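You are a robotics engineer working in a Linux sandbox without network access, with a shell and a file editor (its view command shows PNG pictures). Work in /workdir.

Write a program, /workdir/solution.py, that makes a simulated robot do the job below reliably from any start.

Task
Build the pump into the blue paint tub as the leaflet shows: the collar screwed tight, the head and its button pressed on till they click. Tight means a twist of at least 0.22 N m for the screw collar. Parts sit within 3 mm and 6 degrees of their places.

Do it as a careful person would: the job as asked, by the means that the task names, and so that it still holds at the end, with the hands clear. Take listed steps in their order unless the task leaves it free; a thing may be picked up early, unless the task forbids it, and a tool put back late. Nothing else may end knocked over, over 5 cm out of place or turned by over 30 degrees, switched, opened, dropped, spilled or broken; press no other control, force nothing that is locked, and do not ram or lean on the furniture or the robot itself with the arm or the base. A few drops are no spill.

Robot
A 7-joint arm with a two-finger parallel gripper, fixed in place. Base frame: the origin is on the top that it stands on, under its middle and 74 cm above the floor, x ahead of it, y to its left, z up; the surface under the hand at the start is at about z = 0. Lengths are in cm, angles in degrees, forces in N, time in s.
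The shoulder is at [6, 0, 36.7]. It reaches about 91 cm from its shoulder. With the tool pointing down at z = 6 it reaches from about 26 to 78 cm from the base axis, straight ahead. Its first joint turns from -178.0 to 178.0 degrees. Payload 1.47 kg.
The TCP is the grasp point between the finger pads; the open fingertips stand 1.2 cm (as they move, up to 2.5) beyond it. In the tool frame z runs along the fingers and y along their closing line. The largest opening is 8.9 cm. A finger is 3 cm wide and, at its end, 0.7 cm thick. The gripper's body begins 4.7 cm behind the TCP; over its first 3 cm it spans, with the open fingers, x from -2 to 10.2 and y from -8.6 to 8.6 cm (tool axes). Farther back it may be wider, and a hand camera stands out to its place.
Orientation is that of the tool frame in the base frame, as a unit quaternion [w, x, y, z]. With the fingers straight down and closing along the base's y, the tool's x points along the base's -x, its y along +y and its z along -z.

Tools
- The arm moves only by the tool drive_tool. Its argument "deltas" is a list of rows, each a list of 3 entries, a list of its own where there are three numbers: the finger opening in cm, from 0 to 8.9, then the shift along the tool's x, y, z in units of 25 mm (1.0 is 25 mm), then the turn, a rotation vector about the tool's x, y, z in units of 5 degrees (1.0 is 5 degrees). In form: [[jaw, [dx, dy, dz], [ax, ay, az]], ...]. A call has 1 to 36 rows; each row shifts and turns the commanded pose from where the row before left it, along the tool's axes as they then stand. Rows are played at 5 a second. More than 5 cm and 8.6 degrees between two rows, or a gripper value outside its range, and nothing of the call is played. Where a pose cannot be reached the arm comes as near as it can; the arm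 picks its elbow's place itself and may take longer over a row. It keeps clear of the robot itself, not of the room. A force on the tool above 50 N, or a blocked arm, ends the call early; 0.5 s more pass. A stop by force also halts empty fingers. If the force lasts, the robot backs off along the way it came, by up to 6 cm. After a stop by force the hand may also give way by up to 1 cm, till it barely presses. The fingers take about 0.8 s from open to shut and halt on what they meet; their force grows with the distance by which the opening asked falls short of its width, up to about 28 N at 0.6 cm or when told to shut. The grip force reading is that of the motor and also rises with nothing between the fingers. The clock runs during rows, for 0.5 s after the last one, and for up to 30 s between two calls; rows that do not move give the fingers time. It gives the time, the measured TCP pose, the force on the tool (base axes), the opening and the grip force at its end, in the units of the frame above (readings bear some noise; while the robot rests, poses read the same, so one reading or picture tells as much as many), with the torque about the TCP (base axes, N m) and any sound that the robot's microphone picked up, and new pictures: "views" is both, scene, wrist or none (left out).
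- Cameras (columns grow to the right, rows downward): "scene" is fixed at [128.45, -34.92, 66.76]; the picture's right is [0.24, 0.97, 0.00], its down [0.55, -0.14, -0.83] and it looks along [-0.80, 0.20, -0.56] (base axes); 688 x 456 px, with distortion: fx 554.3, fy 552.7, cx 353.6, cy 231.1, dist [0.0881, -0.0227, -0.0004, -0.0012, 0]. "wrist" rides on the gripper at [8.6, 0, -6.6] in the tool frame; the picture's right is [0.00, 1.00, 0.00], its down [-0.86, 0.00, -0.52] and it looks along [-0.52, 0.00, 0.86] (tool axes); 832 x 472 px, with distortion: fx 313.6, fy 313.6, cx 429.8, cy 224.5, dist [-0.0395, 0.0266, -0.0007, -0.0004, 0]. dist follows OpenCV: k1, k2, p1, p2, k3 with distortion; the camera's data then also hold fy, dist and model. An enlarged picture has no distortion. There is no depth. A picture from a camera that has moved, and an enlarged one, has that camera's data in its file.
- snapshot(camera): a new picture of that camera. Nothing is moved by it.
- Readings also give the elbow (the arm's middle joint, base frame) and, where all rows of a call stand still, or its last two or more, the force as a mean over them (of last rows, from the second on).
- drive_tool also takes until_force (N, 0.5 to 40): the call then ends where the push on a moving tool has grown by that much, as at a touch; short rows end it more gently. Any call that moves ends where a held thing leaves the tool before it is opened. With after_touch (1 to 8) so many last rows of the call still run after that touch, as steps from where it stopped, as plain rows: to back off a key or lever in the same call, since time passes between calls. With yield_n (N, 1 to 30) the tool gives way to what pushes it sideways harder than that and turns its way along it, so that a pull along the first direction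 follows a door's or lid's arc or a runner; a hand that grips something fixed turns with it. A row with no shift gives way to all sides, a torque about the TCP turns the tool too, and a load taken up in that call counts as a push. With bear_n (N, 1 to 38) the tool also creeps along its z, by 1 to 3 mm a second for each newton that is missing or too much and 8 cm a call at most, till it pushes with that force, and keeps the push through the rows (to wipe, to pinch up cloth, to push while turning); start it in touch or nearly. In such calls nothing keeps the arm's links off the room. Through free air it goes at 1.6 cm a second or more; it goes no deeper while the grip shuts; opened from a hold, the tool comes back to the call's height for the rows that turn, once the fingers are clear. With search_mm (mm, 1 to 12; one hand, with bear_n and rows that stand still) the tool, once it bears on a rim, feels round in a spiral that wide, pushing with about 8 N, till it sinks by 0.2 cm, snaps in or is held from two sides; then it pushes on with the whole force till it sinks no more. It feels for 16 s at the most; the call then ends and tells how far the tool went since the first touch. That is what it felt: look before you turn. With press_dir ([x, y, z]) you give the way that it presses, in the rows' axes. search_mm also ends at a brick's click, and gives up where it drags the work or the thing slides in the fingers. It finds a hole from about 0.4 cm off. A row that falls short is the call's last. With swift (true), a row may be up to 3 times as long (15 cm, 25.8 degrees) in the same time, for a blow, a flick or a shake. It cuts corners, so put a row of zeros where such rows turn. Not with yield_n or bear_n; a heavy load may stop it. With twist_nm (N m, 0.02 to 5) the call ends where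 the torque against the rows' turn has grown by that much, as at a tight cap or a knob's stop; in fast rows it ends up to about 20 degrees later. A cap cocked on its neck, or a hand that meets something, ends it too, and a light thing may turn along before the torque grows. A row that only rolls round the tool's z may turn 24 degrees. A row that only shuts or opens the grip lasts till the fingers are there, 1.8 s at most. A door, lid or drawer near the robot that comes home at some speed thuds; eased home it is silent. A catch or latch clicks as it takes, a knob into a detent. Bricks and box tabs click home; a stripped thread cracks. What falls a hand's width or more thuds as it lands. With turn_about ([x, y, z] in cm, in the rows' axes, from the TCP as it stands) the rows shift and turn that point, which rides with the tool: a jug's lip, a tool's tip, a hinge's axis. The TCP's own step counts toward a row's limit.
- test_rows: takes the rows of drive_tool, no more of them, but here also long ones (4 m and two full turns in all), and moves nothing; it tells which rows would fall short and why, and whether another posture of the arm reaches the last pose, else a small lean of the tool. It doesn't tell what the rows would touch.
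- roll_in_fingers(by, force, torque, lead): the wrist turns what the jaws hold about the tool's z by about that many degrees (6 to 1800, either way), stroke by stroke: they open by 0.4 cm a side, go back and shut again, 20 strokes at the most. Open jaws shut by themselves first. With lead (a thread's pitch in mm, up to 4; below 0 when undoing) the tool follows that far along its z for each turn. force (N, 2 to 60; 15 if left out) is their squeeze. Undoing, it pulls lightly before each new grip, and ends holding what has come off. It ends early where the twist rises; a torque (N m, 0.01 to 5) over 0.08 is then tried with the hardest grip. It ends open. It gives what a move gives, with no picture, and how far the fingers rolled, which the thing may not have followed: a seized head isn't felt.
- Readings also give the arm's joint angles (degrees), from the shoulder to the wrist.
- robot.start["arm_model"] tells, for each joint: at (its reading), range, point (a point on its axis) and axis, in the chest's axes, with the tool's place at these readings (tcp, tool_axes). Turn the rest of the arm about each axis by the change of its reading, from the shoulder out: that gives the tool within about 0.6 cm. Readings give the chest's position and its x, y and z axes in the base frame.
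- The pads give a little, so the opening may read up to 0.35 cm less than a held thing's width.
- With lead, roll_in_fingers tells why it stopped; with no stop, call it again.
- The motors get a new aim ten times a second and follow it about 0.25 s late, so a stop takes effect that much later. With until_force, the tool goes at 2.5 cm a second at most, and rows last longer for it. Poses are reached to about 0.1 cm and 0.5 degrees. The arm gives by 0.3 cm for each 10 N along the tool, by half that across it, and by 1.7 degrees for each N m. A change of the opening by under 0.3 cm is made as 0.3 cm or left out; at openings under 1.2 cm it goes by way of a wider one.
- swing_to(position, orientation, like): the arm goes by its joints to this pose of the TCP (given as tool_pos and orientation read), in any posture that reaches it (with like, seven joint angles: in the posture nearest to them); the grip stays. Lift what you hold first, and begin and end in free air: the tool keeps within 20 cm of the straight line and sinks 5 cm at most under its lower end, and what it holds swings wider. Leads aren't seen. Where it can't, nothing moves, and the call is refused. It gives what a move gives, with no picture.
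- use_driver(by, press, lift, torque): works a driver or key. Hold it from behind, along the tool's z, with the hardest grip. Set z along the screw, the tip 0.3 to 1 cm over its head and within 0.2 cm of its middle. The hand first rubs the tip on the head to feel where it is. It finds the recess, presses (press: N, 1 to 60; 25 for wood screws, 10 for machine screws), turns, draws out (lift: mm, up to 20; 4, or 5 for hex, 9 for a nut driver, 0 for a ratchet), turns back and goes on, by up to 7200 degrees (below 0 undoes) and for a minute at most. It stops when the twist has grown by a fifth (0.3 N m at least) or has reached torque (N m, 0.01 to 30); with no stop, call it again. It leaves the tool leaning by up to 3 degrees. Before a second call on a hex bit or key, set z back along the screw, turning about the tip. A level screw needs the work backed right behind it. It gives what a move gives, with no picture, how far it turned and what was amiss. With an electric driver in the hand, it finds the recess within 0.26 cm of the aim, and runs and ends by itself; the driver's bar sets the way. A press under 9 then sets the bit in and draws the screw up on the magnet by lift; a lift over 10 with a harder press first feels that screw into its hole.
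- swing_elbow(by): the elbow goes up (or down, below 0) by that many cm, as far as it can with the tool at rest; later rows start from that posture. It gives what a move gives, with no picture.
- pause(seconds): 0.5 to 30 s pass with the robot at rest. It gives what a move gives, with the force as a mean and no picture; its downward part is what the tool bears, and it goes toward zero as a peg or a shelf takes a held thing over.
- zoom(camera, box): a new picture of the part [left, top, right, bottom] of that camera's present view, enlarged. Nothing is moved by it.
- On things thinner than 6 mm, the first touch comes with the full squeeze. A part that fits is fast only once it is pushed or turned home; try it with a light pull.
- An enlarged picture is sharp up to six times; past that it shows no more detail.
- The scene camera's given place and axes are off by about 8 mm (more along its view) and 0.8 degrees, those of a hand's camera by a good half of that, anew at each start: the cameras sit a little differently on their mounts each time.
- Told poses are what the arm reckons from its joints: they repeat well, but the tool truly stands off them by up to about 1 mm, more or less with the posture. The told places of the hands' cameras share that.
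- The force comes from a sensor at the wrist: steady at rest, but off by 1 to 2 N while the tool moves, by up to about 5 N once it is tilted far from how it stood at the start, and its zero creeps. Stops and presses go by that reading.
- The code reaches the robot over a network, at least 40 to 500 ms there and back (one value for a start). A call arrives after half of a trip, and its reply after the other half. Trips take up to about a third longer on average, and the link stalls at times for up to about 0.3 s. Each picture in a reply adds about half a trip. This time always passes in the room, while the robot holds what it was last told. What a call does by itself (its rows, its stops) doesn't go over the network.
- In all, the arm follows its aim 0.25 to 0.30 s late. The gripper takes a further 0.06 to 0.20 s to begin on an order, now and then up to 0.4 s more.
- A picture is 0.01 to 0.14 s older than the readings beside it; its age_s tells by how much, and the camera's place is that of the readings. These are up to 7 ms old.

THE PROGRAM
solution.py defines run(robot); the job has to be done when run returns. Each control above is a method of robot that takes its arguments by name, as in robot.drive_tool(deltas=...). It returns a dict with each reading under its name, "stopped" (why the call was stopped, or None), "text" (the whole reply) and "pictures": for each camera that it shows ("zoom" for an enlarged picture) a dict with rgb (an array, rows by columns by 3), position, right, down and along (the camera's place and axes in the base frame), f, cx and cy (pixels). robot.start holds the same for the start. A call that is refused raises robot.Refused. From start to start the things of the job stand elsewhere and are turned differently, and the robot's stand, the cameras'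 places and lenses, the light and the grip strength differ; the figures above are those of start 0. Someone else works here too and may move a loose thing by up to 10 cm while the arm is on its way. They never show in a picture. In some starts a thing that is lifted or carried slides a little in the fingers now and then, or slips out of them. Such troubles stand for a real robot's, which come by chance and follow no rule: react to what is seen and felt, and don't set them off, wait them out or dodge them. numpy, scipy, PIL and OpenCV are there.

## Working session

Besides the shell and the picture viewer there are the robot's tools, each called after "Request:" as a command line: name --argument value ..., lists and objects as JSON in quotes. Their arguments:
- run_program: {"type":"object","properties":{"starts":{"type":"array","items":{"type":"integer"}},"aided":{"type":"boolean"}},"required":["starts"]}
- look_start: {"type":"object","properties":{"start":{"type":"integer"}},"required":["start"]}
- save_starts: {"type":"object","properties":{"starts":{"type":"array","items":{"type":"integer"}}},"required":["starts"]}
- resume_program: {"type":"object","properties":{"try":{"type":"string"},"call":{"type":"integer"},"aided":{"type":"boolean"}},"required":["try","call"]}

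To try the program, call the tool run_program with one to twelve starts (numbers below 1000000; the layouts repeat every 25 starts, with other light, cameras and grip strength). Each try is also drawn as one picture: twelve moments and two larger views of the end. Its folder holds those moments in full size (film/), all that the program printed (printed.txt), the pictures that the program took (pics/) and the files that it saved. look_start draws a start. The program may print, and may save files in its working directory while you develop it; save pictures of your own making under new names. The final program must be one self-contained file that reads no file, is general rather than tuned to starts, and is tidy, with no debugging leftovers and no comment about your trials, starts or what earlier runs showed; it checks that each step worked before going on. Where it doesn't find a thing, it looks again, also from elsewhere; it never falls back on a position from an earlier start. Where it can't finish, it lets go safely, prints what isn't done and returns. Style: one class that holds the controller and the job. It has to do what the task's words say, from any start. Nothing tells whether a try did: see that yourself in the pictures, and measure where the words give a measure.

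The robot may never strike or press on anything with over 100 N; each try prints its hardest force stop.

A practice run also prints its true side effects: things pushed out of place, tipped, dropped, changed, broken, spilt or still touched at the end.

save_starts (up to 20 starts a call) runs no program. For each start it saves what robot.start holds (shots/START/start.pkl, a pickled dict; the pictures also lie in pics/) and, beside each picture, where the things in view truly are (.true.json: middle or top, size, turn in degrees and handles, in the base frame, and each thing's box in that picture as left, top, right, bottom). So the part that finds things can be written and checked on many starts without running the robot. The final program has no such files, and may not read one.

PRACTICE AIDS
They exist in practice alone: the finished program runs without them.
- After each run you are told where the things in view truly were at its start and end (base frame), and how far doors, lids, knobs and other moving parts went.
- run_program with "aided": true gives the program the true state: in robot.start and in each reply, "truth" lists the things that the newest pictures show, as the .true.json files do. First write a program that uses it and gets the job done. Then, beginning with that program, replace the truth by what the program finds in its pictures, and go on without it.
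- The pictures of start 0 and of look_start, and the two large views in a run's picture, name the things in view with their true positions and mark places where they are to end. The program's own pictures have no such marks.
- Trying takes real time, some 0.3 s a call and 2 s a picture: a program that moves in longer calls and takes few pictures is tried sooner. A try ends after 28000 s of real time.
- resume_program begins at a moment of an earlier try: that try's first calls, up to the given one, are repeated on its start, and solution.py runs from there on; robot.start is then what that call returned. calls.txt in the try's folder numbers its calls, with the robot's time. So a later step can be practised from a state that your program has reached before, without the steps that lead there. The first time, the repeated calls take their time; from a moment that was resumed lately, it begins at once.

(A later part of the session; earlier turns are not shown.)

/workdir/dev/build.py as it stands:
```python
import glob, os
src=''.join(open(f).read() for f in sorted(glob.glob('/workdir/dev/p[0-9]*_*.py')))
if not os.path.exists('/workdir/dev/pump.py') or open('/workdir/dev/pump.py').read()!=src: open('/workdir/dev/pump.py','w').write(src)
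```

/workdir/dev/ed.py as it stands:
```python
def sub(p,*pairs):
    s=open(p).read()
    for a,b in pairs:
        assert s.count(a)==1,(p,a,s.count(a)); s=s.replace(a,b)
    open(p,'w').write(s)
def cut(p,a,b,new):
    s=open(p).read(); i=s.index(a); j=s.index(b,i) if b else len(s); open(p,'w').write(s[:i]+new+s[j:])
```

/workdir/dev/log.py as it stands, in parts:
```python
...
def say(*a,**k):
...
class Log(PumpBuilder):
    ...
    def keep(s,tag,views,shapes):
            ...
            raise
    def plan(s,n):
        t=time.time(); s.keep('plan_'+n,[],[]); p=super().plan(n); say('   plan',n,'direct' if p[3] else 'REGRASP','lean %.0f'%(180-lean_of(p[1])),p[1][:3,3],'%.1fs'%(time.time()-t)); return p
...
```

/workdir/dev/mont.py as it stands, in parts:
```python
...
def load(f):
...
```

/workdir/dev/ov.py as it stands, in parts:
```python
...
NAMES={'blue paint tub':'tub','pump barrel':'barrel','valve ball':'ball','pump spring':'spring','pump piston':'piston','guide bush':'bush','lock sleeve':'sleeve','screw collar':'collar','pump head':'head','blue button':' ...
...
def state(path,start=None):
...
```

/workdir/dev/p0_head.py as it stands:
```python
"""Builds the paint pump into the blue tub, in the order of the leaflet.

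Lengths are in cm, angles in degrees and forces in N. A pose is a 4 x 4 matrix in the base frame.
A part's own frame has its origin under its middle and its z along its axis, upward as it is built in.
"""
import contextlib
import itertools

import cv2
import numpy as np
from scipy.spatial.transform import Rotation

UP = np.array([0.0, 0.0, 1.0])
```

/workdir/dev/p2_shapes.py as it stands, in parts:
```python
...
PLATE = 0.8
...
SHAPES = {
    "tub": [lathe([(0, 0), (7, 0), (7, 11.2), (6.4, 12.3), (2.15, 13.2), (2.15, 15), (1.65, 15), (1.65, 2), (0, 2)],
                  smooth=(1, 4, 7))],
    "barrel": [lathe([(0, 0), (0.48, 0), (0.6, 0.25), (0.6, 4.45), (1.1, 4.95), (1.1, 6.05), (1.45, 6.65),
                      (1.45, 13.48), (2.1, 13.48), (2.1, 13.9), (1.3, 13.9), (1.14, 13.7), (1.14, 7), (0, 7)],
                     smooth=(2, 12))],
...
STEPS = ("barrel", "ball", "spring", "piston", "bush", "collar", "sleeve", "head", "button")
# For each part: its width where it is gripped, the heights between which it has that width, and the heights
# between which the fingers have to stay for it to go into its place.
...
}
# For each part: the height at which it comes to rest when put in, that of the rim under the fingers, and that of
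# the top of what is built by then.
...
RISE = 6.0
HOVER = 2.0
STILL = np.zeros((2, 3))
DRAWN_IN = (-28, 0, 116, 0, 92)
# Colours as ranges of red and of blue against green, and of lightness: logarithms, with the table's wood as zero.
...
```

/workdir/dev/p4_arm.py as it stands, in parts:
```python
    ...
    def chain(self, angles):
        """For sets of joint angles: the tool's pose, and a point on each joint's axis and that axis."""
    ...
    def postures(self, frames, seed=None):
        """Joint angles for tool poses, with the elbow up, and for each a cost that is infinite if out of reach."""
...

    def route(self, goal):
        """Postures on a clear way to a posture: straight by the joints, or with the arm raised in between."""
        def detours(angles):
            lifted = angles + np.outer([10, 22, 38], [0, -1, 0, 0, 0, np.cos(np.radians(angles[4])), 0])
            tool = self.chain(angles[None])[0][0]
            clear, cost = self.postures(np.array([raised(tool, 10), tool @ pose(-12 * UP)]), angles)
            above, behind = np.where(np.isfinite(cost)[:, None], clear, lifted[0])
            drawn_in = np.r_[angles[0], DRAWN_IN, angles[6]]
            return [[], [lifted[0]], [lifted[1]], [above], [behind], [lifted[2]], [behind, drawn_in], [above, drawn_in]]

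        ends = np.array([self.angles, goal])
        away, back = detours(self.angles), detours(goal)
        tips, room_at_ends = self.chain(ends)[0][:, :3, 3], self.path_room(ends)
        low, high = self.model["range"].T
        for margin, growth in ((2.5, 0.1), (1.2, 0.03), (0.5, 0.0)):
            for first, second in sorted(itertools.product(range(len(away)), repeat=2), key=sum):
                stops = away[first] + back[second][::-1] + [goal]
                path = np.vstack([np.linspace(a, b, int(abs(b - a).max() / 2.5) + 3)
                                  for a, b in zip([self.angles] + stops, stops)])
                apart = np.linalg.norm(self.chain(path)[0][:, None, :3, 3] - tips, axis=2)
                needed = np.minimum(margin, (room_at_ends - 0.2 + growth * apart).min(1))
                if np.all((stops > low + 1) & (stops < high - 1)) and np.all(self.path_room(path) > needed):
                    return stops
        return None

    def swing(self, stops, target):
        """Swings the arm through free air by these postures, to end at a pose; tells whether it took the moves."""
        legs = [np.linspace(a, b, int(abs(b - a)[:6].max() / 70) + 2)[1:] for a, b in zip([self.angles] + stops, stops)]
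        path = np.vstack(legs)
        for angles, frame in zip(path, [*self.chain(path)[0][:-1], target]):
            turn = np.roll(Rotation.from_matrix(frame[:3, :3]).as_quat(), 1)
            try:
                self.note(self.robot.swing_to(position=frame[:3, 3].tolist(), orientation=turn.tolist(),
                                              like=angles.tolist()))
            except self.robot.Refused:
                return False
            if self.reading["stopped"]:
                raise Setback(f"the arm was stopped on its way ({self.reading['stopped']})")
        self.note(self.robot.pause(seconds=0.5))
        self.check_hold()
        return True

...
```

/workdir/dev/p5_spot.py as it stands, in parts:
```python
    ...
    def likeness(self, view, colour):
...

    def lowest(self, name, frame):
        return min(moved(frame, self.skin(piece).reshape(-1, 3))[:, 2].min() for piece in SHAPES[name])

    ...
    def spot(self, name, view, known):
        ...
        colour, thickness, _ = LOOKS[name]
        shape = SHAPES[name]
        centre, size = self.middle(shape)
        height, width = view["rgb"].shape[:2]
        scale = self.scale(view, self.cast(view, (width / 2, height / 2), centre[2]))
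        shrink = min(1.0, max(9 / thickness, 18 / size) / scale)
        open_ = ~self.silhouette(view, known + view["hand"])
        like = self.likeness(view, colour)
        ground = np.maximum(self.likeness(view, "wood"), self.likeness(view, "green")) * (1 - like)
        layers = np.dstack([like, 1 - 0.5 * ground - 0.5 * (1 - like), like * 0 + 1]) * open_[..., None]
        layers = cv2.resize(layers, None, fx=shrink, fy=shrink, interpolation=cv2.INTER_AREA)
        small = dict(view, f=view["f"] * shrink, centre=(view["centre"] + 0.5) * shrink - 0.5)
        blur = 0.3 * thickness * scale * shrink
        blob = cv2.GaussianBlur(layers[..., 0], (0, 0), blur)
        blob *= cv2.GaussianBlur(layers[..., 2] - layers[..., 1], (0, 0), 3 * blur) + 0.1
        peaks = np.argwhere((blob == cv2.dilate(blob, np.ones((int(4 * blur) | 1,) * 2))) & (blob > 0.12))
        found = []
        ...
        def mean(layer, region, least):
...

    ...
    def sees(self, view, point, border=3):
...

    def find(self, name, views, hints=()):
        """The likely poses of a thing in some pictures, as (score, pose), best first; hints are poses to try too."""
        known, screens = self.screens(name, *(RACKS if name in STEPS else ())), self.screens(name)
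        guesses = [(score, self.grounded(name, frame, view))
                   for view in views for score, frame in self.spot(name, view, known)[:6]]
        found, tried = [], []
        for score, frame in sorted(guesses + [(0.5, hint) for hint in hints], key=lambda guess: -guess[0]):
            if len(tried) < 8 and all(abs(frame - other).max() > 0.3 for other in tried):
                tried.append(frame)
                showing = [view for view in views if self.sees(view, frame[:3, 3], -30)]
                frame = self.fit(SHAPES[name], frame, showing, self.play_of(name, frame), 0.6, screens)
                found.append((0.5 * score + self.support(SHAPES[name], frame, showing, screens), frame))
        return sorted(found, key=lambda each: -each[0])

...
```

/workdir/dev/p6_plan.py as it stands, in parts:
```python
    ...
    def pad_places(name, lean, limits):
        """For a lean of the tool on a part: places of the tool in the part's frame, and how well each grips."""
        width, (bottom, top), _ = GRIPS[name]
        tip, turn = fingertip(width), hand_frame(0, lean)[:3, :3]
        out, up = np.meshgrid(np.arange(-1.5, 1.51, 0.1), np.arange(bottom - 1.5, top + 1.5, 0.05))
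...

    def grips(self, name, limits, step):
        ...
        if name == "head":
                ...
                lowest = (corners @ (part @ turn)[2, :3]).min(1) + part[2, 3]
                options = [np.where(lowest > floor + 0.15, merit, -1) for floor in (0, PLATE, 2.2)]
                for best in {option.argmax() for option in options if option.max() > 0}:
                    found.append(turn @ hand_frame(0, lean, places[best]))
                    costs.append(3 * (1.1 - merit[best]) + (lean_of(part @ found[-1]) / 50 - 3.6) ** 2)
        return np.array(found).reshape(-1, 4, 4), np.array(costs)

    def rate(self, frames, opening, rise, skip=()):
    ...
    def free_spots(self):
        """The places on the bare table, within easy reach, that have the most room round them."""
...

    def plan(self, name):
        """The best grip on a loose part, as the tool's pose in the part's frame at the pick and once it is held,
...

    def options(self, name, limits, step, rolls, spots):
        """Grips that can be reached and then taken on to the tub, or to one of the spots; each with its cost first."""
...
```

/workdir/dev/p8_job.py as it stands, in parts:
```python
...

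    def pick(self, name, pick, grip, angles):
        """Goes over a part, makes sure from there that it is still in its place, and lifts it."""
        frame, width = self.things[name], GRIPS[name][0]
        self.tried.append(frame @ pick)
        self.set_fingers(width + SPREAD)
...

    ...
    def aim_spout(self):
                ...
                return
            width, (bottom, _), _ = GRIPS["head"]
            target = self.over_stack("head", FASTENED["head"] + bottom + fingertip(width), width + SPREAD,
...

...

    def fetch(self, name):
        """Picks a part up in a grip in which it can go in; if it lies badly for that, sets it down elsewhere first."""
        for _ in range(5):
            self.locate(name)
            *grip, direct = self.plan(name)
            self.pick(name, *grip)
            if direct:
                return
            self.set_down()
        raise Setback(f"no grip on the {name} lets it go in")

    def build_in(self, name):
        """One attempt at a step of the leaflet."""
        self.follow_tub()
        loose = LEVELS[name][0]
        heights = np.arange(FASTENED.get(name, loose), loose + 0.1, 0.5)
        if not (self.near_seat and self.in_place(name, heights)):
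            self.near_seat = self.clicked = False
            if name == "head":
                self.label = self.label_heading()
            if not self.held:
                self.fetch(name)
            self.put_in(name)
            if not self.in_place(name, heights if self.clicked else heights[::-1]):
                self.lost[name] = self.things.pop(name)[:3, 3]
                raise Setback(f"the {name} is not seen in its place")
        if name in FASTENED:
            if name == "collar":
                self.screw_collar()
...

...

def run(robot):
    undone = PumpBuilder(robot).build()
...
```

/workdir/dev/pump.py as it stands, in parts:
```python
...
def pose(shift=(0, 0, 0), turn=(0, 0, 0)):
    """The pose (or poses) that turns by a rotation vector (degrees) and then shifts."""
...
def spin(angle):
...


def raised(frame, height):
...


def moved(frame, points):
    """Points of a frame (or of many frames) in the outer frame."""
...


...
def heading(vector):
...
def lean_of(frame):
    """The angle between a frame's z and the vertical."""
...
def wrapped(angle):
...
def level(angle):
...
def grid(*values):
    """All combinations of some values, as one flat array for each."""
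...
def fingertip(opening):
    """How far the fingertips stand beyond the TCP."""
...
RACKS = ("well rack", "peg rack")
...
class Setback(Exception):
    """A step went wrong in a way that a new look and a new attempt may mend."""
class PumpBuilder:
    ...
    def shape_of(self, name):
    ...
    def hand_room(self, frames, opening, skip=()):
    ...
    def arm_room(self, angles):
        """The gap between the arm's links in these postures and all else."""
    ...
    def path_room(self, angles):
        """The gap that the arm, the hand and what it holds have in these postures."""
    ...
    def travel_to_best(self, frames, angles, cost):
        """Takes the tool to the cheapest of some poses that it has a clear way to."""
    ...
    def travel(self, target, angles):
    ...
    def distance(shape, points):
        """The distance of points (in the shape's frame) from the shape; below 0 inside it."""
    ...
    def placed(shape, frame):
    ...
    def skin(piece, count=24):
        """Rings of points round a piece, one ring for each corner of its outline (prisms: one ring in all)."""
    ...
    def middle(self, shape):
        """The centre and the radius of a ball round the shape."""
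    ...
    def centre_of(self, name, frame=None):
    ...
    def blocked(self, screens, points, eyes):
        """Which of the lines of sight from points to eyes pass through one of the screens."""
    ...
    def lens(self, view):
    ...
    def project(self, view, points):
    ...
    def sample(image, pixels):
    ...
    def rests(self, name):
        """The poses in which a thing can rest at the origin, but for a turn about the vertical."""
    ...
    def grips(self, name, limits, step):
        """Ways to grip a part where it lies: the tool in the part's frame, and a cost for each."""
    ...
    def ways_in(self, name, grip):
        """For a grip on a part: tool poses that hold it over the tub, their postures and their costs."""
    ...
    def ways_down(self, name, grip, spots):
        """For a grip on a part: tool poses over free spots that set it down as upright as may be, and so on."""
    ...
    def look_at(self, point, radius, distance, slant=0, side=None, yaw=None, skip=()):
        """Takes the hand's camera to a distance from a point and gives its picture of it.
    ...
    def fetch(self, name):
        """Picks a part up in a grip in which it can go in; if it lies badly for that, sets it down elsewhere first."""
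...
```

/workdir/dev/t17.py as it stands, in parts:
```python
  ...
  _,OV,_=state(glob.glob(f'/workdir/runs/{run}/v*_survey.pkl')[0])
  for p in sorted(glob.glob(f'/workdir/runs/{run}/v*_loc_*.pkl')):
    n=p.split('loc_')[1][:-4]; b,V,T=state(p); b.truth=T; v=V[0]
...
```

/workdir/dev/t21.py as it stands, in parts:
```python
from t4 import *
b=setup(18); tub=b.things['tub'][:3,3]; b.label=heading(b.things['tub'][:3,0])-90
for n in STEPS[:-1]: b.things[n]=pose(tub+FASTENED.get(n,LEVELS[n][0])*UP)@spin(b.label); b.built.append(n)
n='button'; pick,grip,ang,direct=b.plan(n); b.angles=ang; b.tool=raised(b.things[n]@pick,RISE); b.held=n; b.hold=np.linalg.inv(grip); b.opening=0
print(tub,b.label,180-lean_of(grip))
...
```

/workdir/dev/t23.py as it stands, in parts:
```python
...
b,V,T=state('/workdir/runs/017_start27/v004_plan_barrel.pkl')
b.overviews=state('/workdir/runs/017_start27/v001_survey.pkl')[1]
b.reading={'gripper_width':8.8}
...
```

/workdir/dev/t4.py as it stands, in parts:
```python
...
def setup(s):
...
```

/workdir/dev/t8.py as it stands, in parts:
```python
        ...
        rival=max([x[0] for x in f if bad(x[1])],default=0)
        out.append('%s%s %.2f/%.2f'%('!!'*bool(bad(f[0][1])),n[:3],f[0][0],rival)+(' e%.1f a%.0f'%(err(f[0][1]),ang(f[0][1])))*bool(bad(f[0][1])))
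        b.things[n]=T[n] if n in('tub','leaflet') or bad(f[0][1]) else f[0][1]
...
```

```bash
cd /workdir/dev; cat > t24.py <<'E'
from t4 import *
allg=[]
for s in range(20):
    b=setup(s); T=SV(s)['truth']; L=b.things['leaflet']; tub=b.things['tub'][:3,3]
    out=[]
    rel=lambda p:(p-L[:3,3])@L[:3,:3]
    for n in STEPS:
        if n not in b.things: out.append(n[:3]+' ?'); continue
        c=np.array([t['centre'] for k,t in T.items() if NAMES.get(k)==n][0]); r=rel(c)
        out.append('%s(%.0f,%.0f)'%(n[:3],r[0],-r[1]-9.65)+('^' if c[2]>b.middle(SHAPES[n])[0][2]+.6 and n!='barrel' else '')+('L' if 20<lean_of(b.things[n])<160 and n not in('barrel','ball') else ''))
    bt=[t for k,t in T.items() if NAMES.get(k)=='barrel'][0]
    print(s,'tub',tub[:2].round(),'rel',(rel(tub)[:2]*[1,-1]-[0,9.65]).round(),*out,'byaw %.0f'%wrapped(bt['yaw']-heading(L[:3,0])))
E
OMP_NUM_THREADS=1 python t24.py
```

```text
0 tub [ 41. -33.] rel [-15.  10.] bar(-28,26) bal(-38,39) spr(13,31)L pis(-26,-3) bus(-6,31) col(-21,30) sle(11,37) hea(8,9)^ but(-42,9) byaw 2
1 tub [52. 23.] rel [ 4. 25.] bar(-20,1) bal(-29,23) spr(36,19) pis(-14,33) bus(4,6) col(-31,-0) sle(26,39) hea(26,15)^ but(-30,16) byaw 85
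2 tub [44. 24.] rel [-0. 22.] bar(4,5) bal(-14,27) spr(7,9) pis(-7,9) bus(18,18)^ col(-26,34) sle(12,32) hea(27,13)^ but(-31,-0) byaw 92
3 tub [48. 21.] rel [-0. 27.] bar(-28,2) bal(10,11) spr(23,4) pis(-15,34) bus(22,34) col(-5,11) sle(14,4) hea(22,11)^ but(3,11) byaw 157
4 tub [42. 32.] rel [-1. 16.] bar(-13,16) bal(-30,18) spr(10,26) pis(-14,33) bus(1,28) col(-32,12) sle(33,25) hea(27,14)^ but(-10,5) byaw -178
5 tub [30. 31.] rel [ 7. 17.] bar(-1,33) bal(-6,14) spr(-6,5) pis(-33,27) bus(31,16) col(-24,33) sle(42,22) hea(24,9)^ but(-10,10) byaw -113
6 tub [54. 16.] rel [ 9. 32.] bar(2,8) bal(-6,45) spr(13,15) pis(-23,8) bus(-5,16) col(-35,23) sle(21,45) hea(34,10)^ but(-9,33) byaw 69
7 tub [41. 12.] rel [ 1. 33.] bar(-5,15) bal(-16,14) spr(12,29) pis(-32,3) bus(27,21) col(-39,10) sle(31,13) hea(20,6)^ but(-16,25) byaw 10
8 tub [ 57. -17.] rel [ 1. 19.] bar(-21,24) bal(-34,24) spr(17,16)^ pis(-38,9) bus(26,22) col(-12,28) sle(-4,7) hea(20,10)^ but(-12,9) byaw 33
9 tub [42. 36.] rel [-1. 12.] bar(-4,34) bal(-3,26) spr(13,17) pis(-31,3) bus(32,17) col(-12,30) sle(43,33) hea(24,9)^ but(-35,8) byaw 176
10 tub [ 54. -12.] rel [11. 10.] bar(-10,28) bal(-20,15) spr(30,-2) pis(4,24) bus(35,10) col(-2,16) sle(25,29) hea(28,6)^ but(-17,33) byaw -173
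11 tub [62. -9.] rel [ 8. 10.] bar(-27,23) bal(-28,-5) spr(15,24) pis(-9,34) bus(38,25) col(-11,14) sle(-1,21) hea(30,11)^ but(-27,3) byaw 18
12 tub [58. -7.] rel [-8. 11.] bar(-22,28) bal(-38,25) spr(-1,43) pis(-21,15) bus(22,12) col(-10,27) sle(20,4) hea(9,7)^ but(-33,34) byaw 24
13 tub [45. 18.] rel [-3. 15.] bar(10,9) bal(10,25) spr(2,35) pis(-17,14)^ bus(5,43) col(-21,6) sle(27,33) hea(24,7)^ but(-30,21) byaw -178
14 tub [38. 16.] rel [-5. 22.] bar(12,13) bal(-13,8) spr(30,21) pis(7,27) bus(2,5) col(-30,6) sle(0,35) hea(27,11)^ but(-4,7) byaw -149
15 tub [ 50. -16.] rel [ 2. 22.] bar(-14,28) bal(-18,17)^ spr(-12,21) pis(-32,23) bus(6,9) col(-13,9) sle(27,20) hea(22,7)^ but(-30,15) byaw -85
16 tub [48. 31.] rel [ 5. 12.] bar(-41,9) bal(-8,29) spr(8,33) pis(-21,20)^ bus(31,20) col(-0,30) sle(23,31) hea(24,9)^ but(-36,15) byaw -67
17 tub [45.  8.] rel [-9. 33.] bar(-30,29) bal(-14,4) spr(1,13) pis(-29,17)^ bus(-7,13) col(-38,-1) sle(-11,20) hea(18,9)^ but(-21,15) byaw -96
18 tub [42. 30.] rel [-1. 18.] bar(-12,5) bal(-37,18) spr(12,27) pis(-30,-3) bus(12,16) col(1,40) sle(35,34) hea(24,7)^ but(-6,30) byaw 62
19 tub [44. 21.] rel [-4. 12.] bar(-5,36) bal(-28,4) spr(26,-6) pis(12,10) bus(27,17) col(-31,17) sle(10,14) hea(22,9)^ but(-39,6) byaw -177
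```

```bash
cd /workdir/dev; cp -r . /tmp/bak2 2>/dev/null; mkdir -p bak2; cp p[0-9]*_*.py bak2/; cat > t25.py <<'E'
from t4 import *
import sys
def rand(seed):
    rg=np.random.default_rng(seed); b=setup(seed%20); L=b.things['leaflet']
    names=[n for n in STEPS if n!='head']
    for n in names: b.things.pop(n,None)
    for n in names:
        while True:
            rest=b.rests(n)[0] if n!='spring' or rg.random()>.15 else b.rests(n)[1]
            F=spin(rg.uniform(0,360))@rest; c=b.centre_of(n,F)
            p=moved(L,np.array([rg.uniform(-42,43),-9.65-rg.uniform(-6,42)*(1 if rg.random()<.5 else .45),0]))[0]
            F=pose((p-c)*[1,1,0])@F
            r=np.hypot(*p[:2])
            if not 21<r<86: continue
            pts=np.vstack([moved(F,b.skin(pc,12).reshape(-1,3)) for pc in SHAPES[n]]); pts=np.vstack([pts,(pts[12:]+pts[:-12])/2]); pts[:,2]=.5
            g={m:min(b.distance(b.shape_of(m),pts+h*UP).min() for h in(0,1,3,8)) for m in b.things}
            if min(g.values())>.9 and g['leaflet']>1.5 and g['stand']>2: break
        b.things[n]=F
    return b
def sim(s):
    b=rand(s); out=[]; b.zoom_on=lambda *a: None
    def spots():
        turns, reaches = grid(np.arange(-90, 91, 6.0), np.arange(34, 65, 5)); sp = reaches[:, None] * level(turns)
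        gaps = {name: b.distance(b.shape_of(name), sp + 2 * UP) for name in b.things if name != b.held}
        room = np.min([gap - 8 * (name in ("tub", "leaflet", "wall", "stand")) for name, gap in gaps.items()], 0)
        far=-((sp-b.things['leaflet'][:3,3])@b.things['leaflet'][:3,1])
        return sp[np.argsort(-(np.minimum(room, 14)- 0.05 * abs(reaches - 48)-(far>55)*9))[:3]]
    b.free_spots=spots
    def goto(angles,target):
        b.angles=angles; b.tool=target
        if b.held: b.things[b.held]=b.tool@b.hold
        return True
    b.swing=lambda stops,target: goto(stops[-1],target)
    b.label=heading(b.things['tub'][:3,0])-90; tub=b.things['tub'][:3,3]
    def locate(n):
        c=b.centre_of(n); b.look_at(c*[1,1,0],15,38,skip=STEPS); F=b.things.pop(n)
        try: b.look_at(c,3,20+b.middle(SHAPES[n])[1],32)
        finally: b.things[n]=F
    def pick(n,pick,grip,ang):
        b.opening=GRIPS[n][0]+SPREAD; b.travel(raised(b.things[n]@pick,RISE),ang); b.held=n; b.hold=np.linalg.inv(grip); b.opening=0
        out.append('%s%.0f'%(n[:3],180-lean_of(b.tool)))
    def set_down():
        n=b.held; b.travel_to_best(*b.ways_down(n,np.linalg.inv(b.hold),spots())); F=b.things[n]; out[-1]+='R'
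        rest=min(b.rests(n),key=lambda r:abs(lean_of(r)-lean_of(F))); R=spin(heading(F[:3,2])-heading(rest[:3,2]))@rest
        b.things[n]=pose((b.centre_of(n)-b.centre_of(n,R))*[1,1,0])@R; b.held=None; b.opening=GRIPS[n][0]+SPREAD
    b.locate,b.pick,b.set_down=locate,pick,set_down
    for n in STEPS:
        try:
            b.fetch(n); b.travel_to_best(*b.ways_in(n,np.linalg.inv(b.hold)))
        except Setback as e:
            F=b.things[n]; c=b.centre_of(n); L=b.things['leaflet']
            near=sorted((round(float(b.distance(b.shape_of(m),c)),1),m) for m in b.things if m!=n)[:2]
            out.append('**%s:%s r%.0f h%.0f lean%.0f %s**'%(n,str(e)[-14:],np.hypot(*c[:2]),heading(c),lean_of(F),near))
        b.held=None; b.opening=GRIPS[n][0]+SPREAD; b.things[n]=pose(tub+FASTENED.get(n,LEVELS[n][0])*UP)@spin(b.label); b.built.append(n)
        if b.path_room(b.angles[None])[0]<0: b.angles=np.r_[b.angles[0],DRAWN_IN,0]
    print(s,*[o for o in out if len(o)>5 or 'R' in o or int(o[3:])>45],flush=True)
if __name__=='__main__':
    for s in (range(int(sys.argv[1]),int(sys.argv[2])) if sys.argv[1]!='l' else map(int,sys.argv[2:])): sim(s)
E
export OMP_NUM_THREADS=1; (timeout 550 python t25.py 0 30 > /tmp/a.txt 2>&1 &) ; timeout 550 python t25.py 30 60 > /tmp/b.txt 2>&1; sleep 5; cat /tmp/a.txt /tmp/b.txt
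```

```text
0
1 spr10R
2
3
4
5
6
7
8
9
10
11
12
13
14 bar45R **collar:ay for the arm r32 h11 lean0 [(4.7, 'tub'), (5.6, 'well rack')]**
15
16 **barrel: where it lies r80 h31 lean85 [(4.7, 'peg rack'), (5.5, 'leaflet')]**
17
18
19 bar25R
20
21
22 **button: where it lies r84 h31 lean0 [(6.1, 'peg rack'), (7.4, 'leaflet')]**
23 but60
24
25 bar15R **ball:ay for the arm r55 h16 lean0 [(2.2, 'leaflet'), (10.5, 'peg rack')]**
26
27 bar45R
28 **bush: where it lies r85 h-15 lean0 [(3.2, 'peg rack'), (5.4, 'head')]**
29
30
31 **button:ay for the arm r72 h-8 lean0 [(2.4, 'tub'), (3.9, 'leaflet')]**
32 **ball: where it lies r58 h2 lean0 [(1.7, 'tub'), (4.7, 'leaflet')]** **spring: where it lies r78 h-15 lean90 [(1.9, 'button'), (3.9, 'head')]**
33
34
35
36
37
38 bar5R
39
40
41
42 **collar: where it lies r86 h29 lean0 [(5.4, 'peg rack'), (8.5, 'head')]**
43
44
45
46
47
48
49
50
51
52
53 **ball: where it lies r78 h19 lean0 [(1.6, 'peg rack'), (4.4, 'head')]**
54
55
56
57 bar5R
58 **button: where it lies r84 h35 lean0 [(4.4, 'peg rack'), (5.1, 'leaflet')]**
59 bar20R
```

```bash
cd /workdir/dev; cat > /tmp/e.py <<'E'
import sys; sys.path.insert(0,'/workdir/dev')
from ed import *
cut('p4_arm.py','    def route(self, goal):','    def swing(self, stops, target):','''    def ways_out(self, angles):
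        """Ways from a posture into free air, as lists of postures: none, up, back, aside, and with the arm drawn in."""
        def lifted(start, by):
            return start + by * np.array([0, -1, 0, 0, 0, np.cos(np.radians(start[4])), 0])

        tool = self.chain(angles[None])[0][0]
        shifts = np.vstack([10 * UP, -12 * tool[:3, 2], 5 * level(np.arange(0, 360, 45.0)) + 4 * UP])
        above, behind, *around = self.postures(pose(shifts) @ tool, angles)[0]
        halfway = (angles + around) / 2
        aside = around[np.argmax(self.path_room(np.array(around)) + 2 * self.path_room(halfway))]
        drawn_in = np.r_[angles[0], DRAWN_IN, angles[6]]
        ways = [[], [lifted(angles, 10)], [lifted(angles, 22)], [above], [behind], [aside], [lifted(angles, 38)],
                [above, lifted(above, 22)], [aside, lifted(aside, 22)], [behind, drawn_in], [above, drawn_in],
                [aside, drawn_in]]
        low, high = self.model["range"].T
        return [way for way in ways if all(np.all((stop > low + 1) & (stop < high - 1)) for stop in way)]

    def route(self, goal):
        """Postures on a clear way to a posture: straight by the joints, or with the arm raised in between."""
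        ends = np.array([self.angles, goal])
        tips, room_at_ends = self.chain(ends)[0][:, :3, 3], self.path_room(ends)

        @functools.lru_cache(None)
        def leg(start, end):
            path = np.linspace(start, end, int(abs(np.subtract(end, start)).max() / 2.5) + 3)
            return self.path_room(path), np.linalg.norm(self.chain(path)[0][:, None, :3, 3] - tips, axis=2)

        pairs = itertools.product(enumerate(self.ways_out(self.angles)), enumerate(self.ways_out(goal)))
        routes = [away + back[::-1] + [goal] for (_, away), (_, back) in sorted(pairs, key=lambda two: two[0][0] + two[1][0])]
        for margin, growth in ((2.5, 0.1), (1.2, 0.03), (0.5, 0.0)):
            for stops in routes:
                legs = (leg(tuple(start), tuple(end)) for start, end in zip([self.angles] + stops, stops))
                if all(np.all(room > np.minimum(margin, (room_at_ends - 0.2 + growth * apart).min(1))) for room, apart in legs):
                    return stops
        return None

''')
sub('p0_head.py',('import contextlib\n','import contextlib\nimport functools\n'))
cut('p2_shapes.py','# For each part: its width where','# For each part: the height at which it comes','''# For each part: its width where it is gripped, the heights between which it has that width, the heights between
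# which the fingers have to stay, and the height above which they have to stay for it to go into its place.
GRIPS = {
    "barrel": (2.9, (6.65, 13.48), (-99, 13.3), 8.0),
    "ball": (1.3, (0.55, 0.75), (-99, 99), 0.0),
    "spring": (2.04, (0, 3.92), (-99, 99), 1.6),
    "piston": (1.2, (1.45, 8.35), (1.6, 99), 4.0),
    "bush": (3.7, (1.2, 2.0), (-99, 99), 0.8),
    "collar": (5.4, (0, 3.0), (-99, 99), 0.8),
    "sleeve": (2.4, (0, 2.6), (-99, 99), 0.5),
    "head": (3.8, (1.8, 3.6), (-99, 99), 1.0),
    "button": (3.0, (0.7, 1.41), (-99, 99), 0.78),
}
''')
sub('p6_plan.py',('width, (bottom, top), _ = GRIPS[name]','width, (bottom, top) = GRIPS[name][:2]'))
sub('p8_job.py',('width, (bottom, _), _ = GRIPS["head"]','width, (bottom, _) = GRIPS["head"][:2]'))
sub('p6_plan.py',('''                options = [np.where(lowest > floor + 0.15, merit, -1) for floor in (0, PLATE, 2.2)]
''','''                options = [np.where(lowest > floor + 0.15, merit, -1) for floor in (0, PLATE, 2.2)]
                if name in ("barrel", "piston"):
                    ends = np.percentile(places[:, 2], [15, 40]), np.percentile(places[:, 2], [60, 85])
                    options += [np.where(places[:, 2] < end, options[0], -1) for end in ends[0]]
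                    options += [np.where(places[:, 2] > end, options[0], -1) for end in ends[1]]
'''))
cut('p6_plan.py','    def plan(self, name):','    def options(self','''    def plan(self, name, direct, step=15, rolls=(0,)):
        """The best grip on a loose part in which it can go straight to the tub, or else to a free spot; if any.

        It is given as the part's pose, the tool's pose in its frame at the pick and once it is held, and the posture
        over it. The grips tried lie step degrees apart, and lean sideways by the angles in rolls.
        """
        _, _, (lowest, highest), for_tub = GRIPS[name]
        ends = [pose()] + [pose(2 * self.middle(SHAPES[name])[0], (180, 0, 0))] * (name in ("spring", "sleeve"))
        spots, options, lying = None if direct else self.free_spots(), [], self.things[name]
        for end in ends:
            self.things[name] = lying @ end
            options += self.options(name, (for_tub if direct else lowest, highest), step, rolls, spots)
        self.things[name] = lying
        return min(options, key=lambda option: option[0])[1:] if options else None

    def in_the_way(self, name):
        """The loose neighbours of a part, nearest first, without which it could be gripped."""
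        loose = [other for other in STEPS if other in self.things and other not in (*self.built, name)]
        gaps = {other: self.distance(self.shape_of(name), self.centre_of(other)) for other in loose}
        for other in sorted(loose, key=gaps.get)[:3]:
            frame = self.things.pop(other)
            freed = gaps[other] < 20 and (self.plan(name, True) or self.plan(name, False, *CRAMPED))
            self.things[other] = frame
            if freed:
                yield other

''')
sub('p2_shapes.py',('HOVER = 2.0\n','HOVER = 2.0\nCRAMPED = (7.5, (0, -12, 12, -22, 22))\n'))
cut('p8_job.py','    def fetch(self, name):','    def build_in(self','''    def fetch(self, name):
        """Picks a part up in a grip in which it can go in; till there is one, moves it or a neighbour elsewhere."""
        for _ in range(6):
            self.locate(name)
            for direct, *fineness in ((True,), (False,), (True, *CRAMPED), (False, *CRAMPED)):
                grip = self.plan(name, direct, *fineness)
                if grip:
                    self.pick(name, *grip)
                    break
            else:
                direct = False
                self.pick_neighbour(name)
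            if direct:
                return
            self.set_down()
        raise Setback(f"no grip on the {name} lets it go in")

    def pick_neighbour(self, name):
        """Picks up a loose part that keeps the fingers from another."""
        for other in self.in_the_way(name):
            self.locate(other)
            grip = self.plan(other, False) or self.plan(other, False, *CRAMPED)
            if grip:
                self.pick(other, *grip)
                return
        raise Setback(f"the {name} can't be gripped where it lies")

''')
sub('p8_job.py',('''    def pick(self, name, pick, grip, angles):''','''    def pick(self, name, frame, pick, grip, angles):'''),
 ('''        frame, width = self.things[name], GRIPS[name][0]
''','''        self.things[name], width = frame, GRIPS[name][0]
'''))
cut('log.py','    def plan(s,n):','def run(','''    def plan(s,n,direct,*a):
        t=time.time()
        if direct and not a: s.keep('plan_'+n,[],[])
        p=super().plan(n,direct,*a); say('   plan',n,'direct' if direct else 'REGRASP','cramped'*bool(a),*(('lean %.0f'%(180-lean_of(p[2])),p[2][:3,3]) if p else ['NONE']),'%.1fs'%(time.time()-t)); return p
''')
sub('t25.py',('def pick(n,pick,grip,ang):\n        b.opening','def pick(n,F,pick,grip,ang):\n        b.things[n]=F; b.opening'))
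E
python /tmp/e.py; export OMP_NUM_THREADS=1; (timeout 550 python t25.py l 1 14 16 19 22 25 27 28 > /tmp/a.txt 2>&1 &) ; timeout 550 python t25.py l 31 32 38 42 53 57 58 59 > /tmp/b.txt 2>&1; sleep 15; cat /tmp/a.txt /tmp/b.txt
```

```text
1 spr10R
14 bar45R
16 bar15R
19 bar25R
22 **button: where it lies r84 h31 lean0 [(6.1, 'peg rack'), (7.4, 'leaflet')]**
25 bal50
27 bar35R
28 hea10R
31 **button:ay for the arm r72 h-8 lean0 [(2.4, 'tub'), (3.9, 'leaflet')]**
32 **ball: where it lies r58 h2 lean0 [(1.7, 'tub'), (4.7, 'leaflet')]** but20R
38 bar15R
42 hea10R col50
53 hea0R
57
58 **button: where it lies r84 h35 lean0 [(4.4, 'peg rack'), (5.1, 'leaflet')]**
59 hea0R bar32R
```

```bash
cd /workdir/dev; cat > t26.py <<'E'
from t25 import *
for s,n in eval(sys.argv[1]):
    b=rand(s); part=b.things[n]; w=GRIPS[n][0]
    print('==',s,n,b.centre_of(n).round(1),{m:(b.things[m][:3,3].round().tolist(),round(heading(b.things[m][:3,0]))) for m in('leaflet','tub','peg rack','head')})
    G,c=b.grips(n,GRIPS[n][2],7.5); pad=(fingertip(w)-.7)*UP
    P=np.concatenate([G@pose(pad,(r,0,0))@pose(-pad) for r in CRAMPED[1]]); F=part@P
    q,st=b.postures(F); q2,st2=b.postures(raised(F,RISE),q); ok=np.isfinite(st)
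    print('grips',len(F),'ik',ok.sum(),'ik up',(ok&np.isfinite(st2)).sum(),'leans',np.unique((180-lean_of(F[ok])).round(-1)))
    F=F[ok]; q=q[ok]
    g0=b.hand_room(F,w+SPREAD); g1=np.min([b.hand_room(raised(F,RISE*k),w+SPREAD) for k in(.1,.25,.5,1)],0); ar=b.arm_room(q)
    for i in np.argsort(-np.minimum(np.minimum(g0,g1),ar))[:5]:
        who={m:round(float(b.hand_room(F[i][None],w+SPREAD,[k for k in b.things if k!=m])[0]),2) for m in b.things}
        print('  lean %.0f head %.0f'%(180-lean_of(F[i]),heading(F[i][:3,2])),'g0 %.2f g1 %.2f arm %.1f'%(g0[i],g1[i],ar[i]),{k:v for k,v in who.items() if v<.6},q[i].round())
E
OMP_NUM_THREADS=1 python t26.py "[(22,'button'),(58,'button'),(32,'ball'),(31,'button')]"; python -c "
import pickle;print(pickle.load(open('/workdir/shots/0/start.pkl','rb'))['arm_model']['range'])"
```

```text
== 22 button [72.1 43.   0.8] {'leaflet': ([44.0, 56.0, 0.0], 1), 'tub': ([44.0, 24.0, 0.0], 4), 'peg rack': ([66.0, 26.0, 0.0], -14), 'head': ([68.0, 34.0, 4.0], -14)}
grips 3120 ik 688 ik up 688 leans [20. 30. 40. 50. 60.]
  lean 40 head -10 g0 0.69 g1 0.76 arm 1.0 {} [ 38.  81.  -0.  45. -53.  37.  88.]
  lean 30 head -10 g0 0.59 g1 0.75 arm 2.3 {'head': 0.59} [ 39.  86.  -5.  34. -26.  42.  66.]
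  lean 30 head 20 g0 0.54 g1 0.70 arm 2.0 {'head': 0.54} [ 34.  77.  -1.  55. -19.  20.  30.]
  lean 30 head 20 g0 0.54 g1 0.70 arm 2.0 {'head': 0.54} [  34.   77.   -1.   55.  -19.   20. -150.]
  lean 30 head 27 g0 0.45 g1 0.76 arm 1.6 {'head': 0.51, 'spring': 0.45} [  33.   76.   -0.   57.   -9.   17. -166.]
== 58 button [69.1 48.1  0.8] {'leaflet': ([43.0, 58.0, 0.0], 0), 'tub': ([42.0, 30.0, -0.0], -5), 'peg rack': ([67.0, 33.0, 0.0], 21), 'head': ([64.0, 40.0, 4.0], 21)}
grips 3120 ik 646 ik up 646 leans [20. 30. 40. 50. 60.]
  lean 23 head 51 g0 -0.08 g1 0.47 arm 1.8 {'stand': -0.08, 'column': -0.08, 'tub': -0.08, 'head': -0.08, 'peg rack': -0.08, 'leaflet': -0.08, 'well rack': -0.08, 'wall': -0.08, 'barrel': -0.08, 'ball': -0.08, 'spring': -0.08, 'piston': -0.08, 'bush': -0.08, 'collar': -0.08, 'sleeve': -0.08, 'button': -0.08} [ 37.  84.   0.  38.  10.  36. -51.]
  lean 30 head 68 g0 -0.10 g1 0.44 arm 0.7 {'head': -0.1} [ 35.  82.   0.  42.  30.  33. -56.]
  lean 32 head 68 g0 -0.17 g1 -0.06 arm 0.4 {'stand': -0.03, 'column': -0.03, 'tub': -0.03, 'head': -0.17, 'peg rack': -0.03, 'leaflet': -0.03, 'well rack': -0.03, 'wall': -0.03, 'barrel': -0.03, 'ball': -0.03, 'spring': -0.03, 'piston': -0.03, 'bush': -0.03, 'collar': -0.03, 'sleeve': -0.03, 'button': -0.03} [ 35.  80.   0.  48.  35.  29. 100.]
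  lean 23 head 59 g0 -0.20 g1 -0.11 arm 1.7 {'stand': -0.08, 'column': -0.08, 'tub': -0.08, 'head': -0.08, 'peg rack': -0.08, 'leaflet': -0.2, 'well rack': -0.08, 'wall': -0.08, 'barrel': -0.08, 'ball': -0.08, 'spring': -0.08, 'piston': -0.08, 'bush': -0.08, 'collar': -0.08, 'sleeve': -0.08, 'button': -0.08} [ 36.  86.   0.  34.  14.  39. -62.]
  lean 30 head 61 g0 -0.22 g1 0.22 arm 0.7 {'head': -0.22, 'leaflet': 0.48} [ 36.  80.   0.  48.  27.  27. -46.]
== 32 ball [57.9  2.2  0.6] {'leaflet': ([78.0, 3.0, 0.0], -45), 'tub': ([58.0, -7.0, 0.0], 137), 'peg rack': ([66.0, -20.0, 0.0], -41), 'head': ([71.0, -14.0, 4.0], -41)}
grips 3120 ik 2851 ik up 2849 leans [ 0. 10. 20. 30. 40. 50. 60.]
  lean 62 head -64 g0 -0.25 g1 -0.25 arm 0.4 {'stand': -0.04, 'column': -0.04, 'tub': -0.25, 'head': -0.04, 'well rack': -0.04, 'leaflet': -0.21, 'peg rack': -0.04, 'wall': -0.04, 'barrel': -0.06, 'ball': -0.04, 'spring': -0.04, 'piston': -0.04, 'bush': -0.04, 'collar': -0.04, 'sleeve': -0.04, 'button': -0.04} [ 46.  56. -23. 110. -67.  48. 167.]
  lean 45 head -72 g0 -0.27 g1 -0.27 arm 0.4 {'stand': -0.17, 'column': -0.17, 'tub': -0.27, 'head': -0.17, 'well rack': -0.17, 'leaflet': -0.17, 'peg rack': -0.17, 'wall': -0.17, 'barrel': -0.17, 'ball': -0.17, 'spring': -0.17, 'piston': -0.17, 'bush': -0.17, 'collar': -0.17, 'sleeve': -0.17, 'button': -0.17} [ 32.  47. -16. 112. -58.  40. 167.]
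  lean 53 head -68 g0 -0.32 g1 -0.32 arm 0.5 {'stand': -0.1, 'column': -0.1, 'tub': -0.32, 'head': -0.1, 'well rack': -0.1, 'leaflet': -0.1, 'peg rack': -0.1, 'wall': -0.1, 'barrel': -0.1, 'ball': -0.1, 'spring': -0.1, 'piston': -0.1, 'bush': -0.1, 'collar': -0.1, 'sleeve': -0.1, 'button': -0.1} [ 36.  50. -17. 110. -64.  46. 167.]
  lean 41 head -78 g0 -0.43 g1 -0.27 arm -0.4 {'stand': 0.05, 'column': 0.05, 'tub': -0.27, 'head': 0.05, 'well rack': 0.05, 'leaflet': -0.43, 'peg rack': 0.05, 'wall': 0.05, 'barrel': 0.05, 'ball': 0.05, 'spring': 0.05, 'piston': 0.05, 'bush': 0.05, 'collar': 0.05, 'sleeve': 0.05, 'button': 0.05} [ 16.  46.  -0. 108. -61.  49. 159.]
  lean 51 head -73 g0 -0.38 g1 -0.38 arm -0.5 {'stand': 0.08, 'column': 0.08, 'tub': -0.38, 'head': 0.08, 'well rack': 0.08, 'leaflet': 0.01, 'peg rack': 0.08, 'wall': 0.08, 'barrel': 0.08, 'ball': 0.08, 'spring': 0.08, 'piston': 0.08, 'bush': 0.08, 'collar': 0.08, 'sleeve': 0.08, 'button': 0.08} [ 20.  49.  -0. 107. -69.  56. 161.]
== 31 button [ 71.6 -10.2   0.8] {'leaflet': ([70.0, 11.0, 0.0], -45), 'tub': ([62.0, -9.0, 0.0], 44), 'peg rack': ([68.0, -27.0, 0.0], -56), 'head': ([75.0, -23.0, 4.0], -56)}
grips 3120 ik 1894 ik up 1893 leans [ 0. 10. 20. 30. 40. 50. 60.]
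  lean 16 head -155 g0 -0.68 g1 -0.38 arm 1.3 {'stand': -0.18, 'column': -0.18, 'tub': -0.56, 'head': -0.18, 'well rack': -0.18, 'leaflet': -0.68, 'peg rack': -0.18, 'wall': -0.18, 'barrel': -0.18, 'ball': -0.18, 'spring': -0.18, 'piston': -0.18, 'bush': -0.18, 'collar': -0.18, 'sleeve': -0.18, 'button': -0.18} [-5. 81. -0. 34. -8. 78. 22.]
  lean 22 head 109 g0 -0.68 g1 -0.36 arm 1.8 {'stand': -0.68, 'column': -0.68, 'tub': -0.68, 'head': -0.68, 'well rack': -0.68, 'leaflet': -0.68, 'peg rack': -0.68, 'wall': -0.68, 'barrel': -0.68, 'ball': -0.68, 'spring': -0.68, 'piston': -0.68, 'bush': -0.68, 'collar': -0.68, 'sleeve': -0.68, 'button': -0.68} [-16.  82.   1.  34.  17.  77. -41.]
  lean 24 head 110 g0 -0.69 g1 -0.26 arm 1.7 {'stand': -0.61, 'column': -0.61, 'tub': -0.69, 'head': -0.61, 'well rack': -0.61, 'leaflet': -0.61, 'peg rack': -0.61, 'wall': -0.61, 'barrel': -0.61, 'ball': -0.61, 'spring': -0.61, 'piston': -0.61, 'bush': -0.61, 'collar': -0.61, 'sleeve': -0.61, 'button': -0.61} [-16.  82.   1.  34.  19.  79. -17.]
  lean 16 head 141 g0 -0.71 g1 -0.53 arm 1.2 {'stand': -0.18, 'column': -0.18, 'tub': -0.49, 'head': -0.18, 'well rack': -0.18, 'leaflet': -0.71, 'peg rack': -0.18, 'wall': -0.18, 'barrel': -0.18, 'ball': -0.18, 'spring': -0.18, 'piston': -0.18, 'bush': -0.18, 'collar': -0.18, 'sleeve': -0.18, 'button': -0.18} [-12.  81.   1.  34.   6.  78. -24.]
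  lean 16 head 133 g0 -0.73 g1 -0.18 arm 1.2 {'stand': -0.18, 'column': -0.18, 'tub': -0.73, 'head': -0.18, 'well rack': -0.18, 'leaflet': -0.18, 'peg rack': -0.18, 'wall': -0.18, 'barrel': -0.18, 'ball': -0.18, 'spring': -0.18, 'piston': -0.18, 'bush': -0.18, 'collar': -0.18, 'sleeve': -0.18, 'button': -0.18} [-12.  80.   0.  37.   9.  77. -18.]
[[-175.0, 175.0], [-116.0, 118.0], [-175.0, 175.0], [-3.0, 181.0], [-175.0, 175.0], [-95.0, 178.0], [-175.0, 175.0]]
```

```bash
cd /workdir/dev; python - <<'E'
from ed import *
sub('t26.py',("    print('==',s","""    tub=b.things['tub'][:3,3]; b.label=heading(b.things['tub'][:3,0])-90
    for m in STEPS[:STEPS.index(n)]: b.things[m]=pose(tub+FASTENED.get(m,LEVELS[m][0])*UP)@spin(b.label); b.built.append(m)
    print('==',s"""),("{k:v for k,v in who.items() if v<.6}","min(who,key=who.get)"))
E
OMP_NUM_THREADS=1 python t26.py "[(22,'button'),(58,'button')]"
```

```text
== 22 button [72.1 43.   0.8] {'leaflet': ([44.0, 56.0, 0.0], 1), 'tub': ([44.0, 24.0, 0.0], 4), 'peg rack': ([66.0, 26.0, 0.0], -14), 'head': ([44.0, 24.0, 20.0], -86)}
grips 3120 ik 688 ik up 688 leans [20. 30. 40. 50. 60.]
  lean 29 head 0 g0 -0.48 g1 0.23 arm -0.5 stand [ 54.  90. -46.  42.  37.  36. 167.]
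  lean 40 head -18 g0 0.31 g1 0.61 arm -0.6 leaflet [ 42.  87.  -4.  34. -44.  45.  88.]
  lean 45 head -15 g0 -0.60 g1 -0.30 arm -0.7 leaflet [ 40.  83.  -0.  43. -60.  42. 122.]
  lean 62 head 15 g0 -0.19 g1 -0.19 arm -0.9 peg rack [ 46.  93.  -2.  46.  59. -31. -25.]
  lean 41 head -14 g0 0.01 g1 0.49 arm -0.9 stand [ 40.  83.  -0.  42. -54.  41. 106.]
== 58 button [69.1 48.1  0.8] {'leaflet': ([43.0, 58.0, 0.0], 0), 'tub': ([42.0, 30.0, -0.0], -5), 'peg rack': ([67.0, 33.0, 0.0], 21), 'head': ([42.0, 30.0, 20.0], -95)}
grips 3120 ik 646 ik up 646 leans [20. 30. 40. 50. 60.]
  lean 53 head 81 g0 -0.23 g1 0.48 arm -0.4 stand [ 30.  83.   0.  46.  77.  40. -92.]
  lean 50 head 83 g0 -0.08 g1 0.45 arm -0.4 peg rack [  30.   84.    0.   43.   69.   41. -104.]
  lean 51 head 83 g0 -0.64 g1 -0.10 arm -0.3 peg rack [  30.   83.    0.   46.   72.   41. -116.]
  lean 51 head 84 g0 0.05 g1 0.71 arm -0.7 stand [ 29.  85.   0.  42.  70.  42. -95.]
  lean 40 head 83 g0 0.76 g1 0.76 arm -0.9 button [ 31.  86.   0.  37.  50.  41. -86.]
```

```bash
cd /workdir/dev; cat > /tmp/e.py <<'E'
import sys; sys.path.insert(0,'/workdir/dev')
from ed import *
sub('p5_spot.py',('''    def find(self, name, views, hints=()):''','''    def on_table(self, name, frame, views):
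        """The share of the level round a thing that shows the table or a rack, and not what lies beyond them."""
        radius = self.middle(SHAPES[name])[1] + 1
        ring = self.centre_of(name, frame) * [1, 1, 0] + radius * level(np.arange(0, 360, 10.0))
        screens, shares = self.screens(name, *RACKS) + self.placed(SHAPES[name], frame), [np.ones(4)]
        for view in views:
            open_ = self.sees(view, ring) & ~self.blocked(screens + view["hand"], ring, self.lens(view)[:3, 3])
            shares.append(self.sample(self.ground(view), self.project(view, ring[None]))[0, open_])
        return np.concatenate(shares).mean()

    def find(self, name, views, hints=()):'''),
('''    def lowest(self, name, frame):''','''    def ground(self, view):
        return np.maximum(self.likeness(view, "wood"), self.likeness(view, "green"))

    def lowest(self, name, frame):'''),
('''ground = np.maximum(self.likeness(view, "wood"), self.likeness(view, "green")) * (1 - like)''','''ground = self.ground(view) * (1 - like)'''))
E
python /tmp/e.py; cat > t27.py <<'E'
from ov import *
import sys,re
for d in sorted(glob.glob('/workdir/runs/017_*')):
    b,V,T=state(d+'/v001_survey.pkl'); out=[]
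    for n in ('ball','spring','collar','bush','barrel','head'):
        F=b.things.pop(n,None)
        for sc,G in b.find(n,V)[:4]:
            true=n in T and np.linalg.norm(b.centre_of(n,G)-T[n]['centre'])<3
            sh=b.on_table(n,G,[v for v in V if b.sees(v,G[:3,3],-30)])
            if true and sh<.9 or not true and sc>.5: out.append('%s%s %.2f/%.2f'%('+' if true else '-',n[:3],sc,sh))
        if F is not None: b.things[n]=F
    print(d[-7:],*out)
    out=[]
    for p in sorted(glob.glob(d+'/v*_loc_*.pkl')):
        n=re.search(r'loc_(\w+)\.pkl',p).group(1); b,V,T=state(p); f=b.find(n,V)
        if not f: out.append('?'+n); continue
        sc,G=f[0]; true=np.linalg.norm(b.centre_of(n,G)-T[n]['centre'])<3
        out.append('%s%s %.2f/%.2f'%('+' if true else '-',n[:3],sc,b.on_table(n,G,V)))
    print('   close',*out,flush=True)
E
OMP_NUM_THREADS=1 timeout 570 python t27.py
```

```text
_start0 -bal 0.56/0.60 -spr 0.73/0.83 -hea 0.86/0.93
   close +bar 1.24/1.00 +bal 1.09/1.00 +spr 1.10/0.97 +pis 1.29/0.93 +bus 1.29/1.00 +col 1.36/0.94 +sle 1.43/0.96 +hea 1.33/0.98 +but 1.29/0.95
start10 -bal 0.68/0.82 -bal 0.63/0.97 -spr 0.96/0.78 -spr 0.92/0.78 -spr 0.63/0.76 -bar 0.61/0.93 -hea 0.98/0.91 -hea 0.67/0.95
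   close +bar 0.83/0.95 +bal 1.10/1.00 -spr 0.69/0.56 -spr 0.50/0.35 -spr 0.59/0.53 -spr 0.61/0.52 +spr 1.21/1.00 +pis 1.17/0.97 +bus 1.19/1.00 +col 1.35/0.97 +sle 1.35/0.95 +hea 1.27/0.93 +but 1.29/0.95
start27 +spr 0.86/0.89 +spr 0.83/0.86 +spr 0.72/0.86 +col 0.72/0.83 +col 0.66/0.88 -bar 0.61/1.00
   close +bar 1.26/1.00 +bar 1.24/1.00 +bar 1.25/0.98 +bar 1.23/1.00 +bar 1.24/1.00 +bar 1.27/1.00 +bar 1.25/0.99
start28 -bal 0.77/0.68 -bal 0.65/0.80 -spr 0.89/0.97 -spr 0.83/0.85 -spr 0.81/0.85 -bar 0.63/0.67 -bar 0.62/0.84 +hea 0.93/0.89 -hea 0.85/0.94 -hea 0.80/0.93
   close +bar 1.31/1.00 +bar 1.26/1.00 +bal 1.11/1.00 +spr 1.19/1.00 +pis 1.42/1.00 +bus 1.27/1.00 +col 1.34/0.94 +sle 1.43/1.00 +hea 1.31/1.00 +but 1.32/0.95
start32 -bal 0.66/0.69 -bal 0.59/0.48 -bal 0.57/0.77 -spr 0.88/1.00 -spr 0.81/1.00 +bus 0.85/0.89 -bar 0.82/0.93 -hea 0.78/0.88
   close +bar 1.26/0.97 +bar 0.86/0.75 +bal 1.15/1.00 +spr 1.21/1.00 +pis 1.31/1.00 +bus 1.29/1.00 +col 1.41/0.97 +sle 1.41/0.97 +hea 1.03/1.00 +but 1.26/0.95
start34 +bal 0.98/0.87 -bal 0.61/0.59 -bal 0.59/0.53 -bal 0.57/0.66 +col 0.70/0.87 +col 0.69/0.88 -bar 0.67/0.96 -hea 0.95/0.93 -hea 0.67/0.96
   close +bar 1.30/0.91 +bar 1.26/1.00 +bal 0.97/0.97 +spr 1.19/1.00 +pis 1.23/0.97 +bus 1.35/1.00 +col 1.31/0.94 +sle 1.42/0.97 +hea 1.31/1.00 +but 1.31/0.95
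start44 -bal 0.62/0.48 -bal 0.61/0.48 -bal 0.60/0.87 -spr 0.76/0.72 +col 0.82/0.87 +col 0.71/0.88 -bar 0.63/0.98 -bar 0.53/0.49 -bar 0.52/0.49 -hea 0.85/0.98
   close +bar 1.30/0.99 +bal 1.09/1.00 +spr 1.17/1.00 +pis 1.39/0.99 +pis 1.35/0.98 +bus 1.29/1.00 +col 1.36/1.00 +sle 1.41/0.97 +sle 1.30/1.00 +hea 1.33/0.99 +but 1.32/0.95
_start5 -spr 0.63/0.72 -spr 0.62/0.73 -spr 0.58/0.74 -bar 0.65/0.99 -bar 0.64/0.99 -bar 0.64/0.98 -hea 0.87/0.96
   close +bar 0.79/0.98 +bal 1.14/1.00 +spr 1.20/0.97 +pis 1.37/1.00 +bus 1.30/1.00 +col 1.38/0.94 +sle 1.41/0.97 +hea 1.33/1.00 +but 1.28/0.95
```

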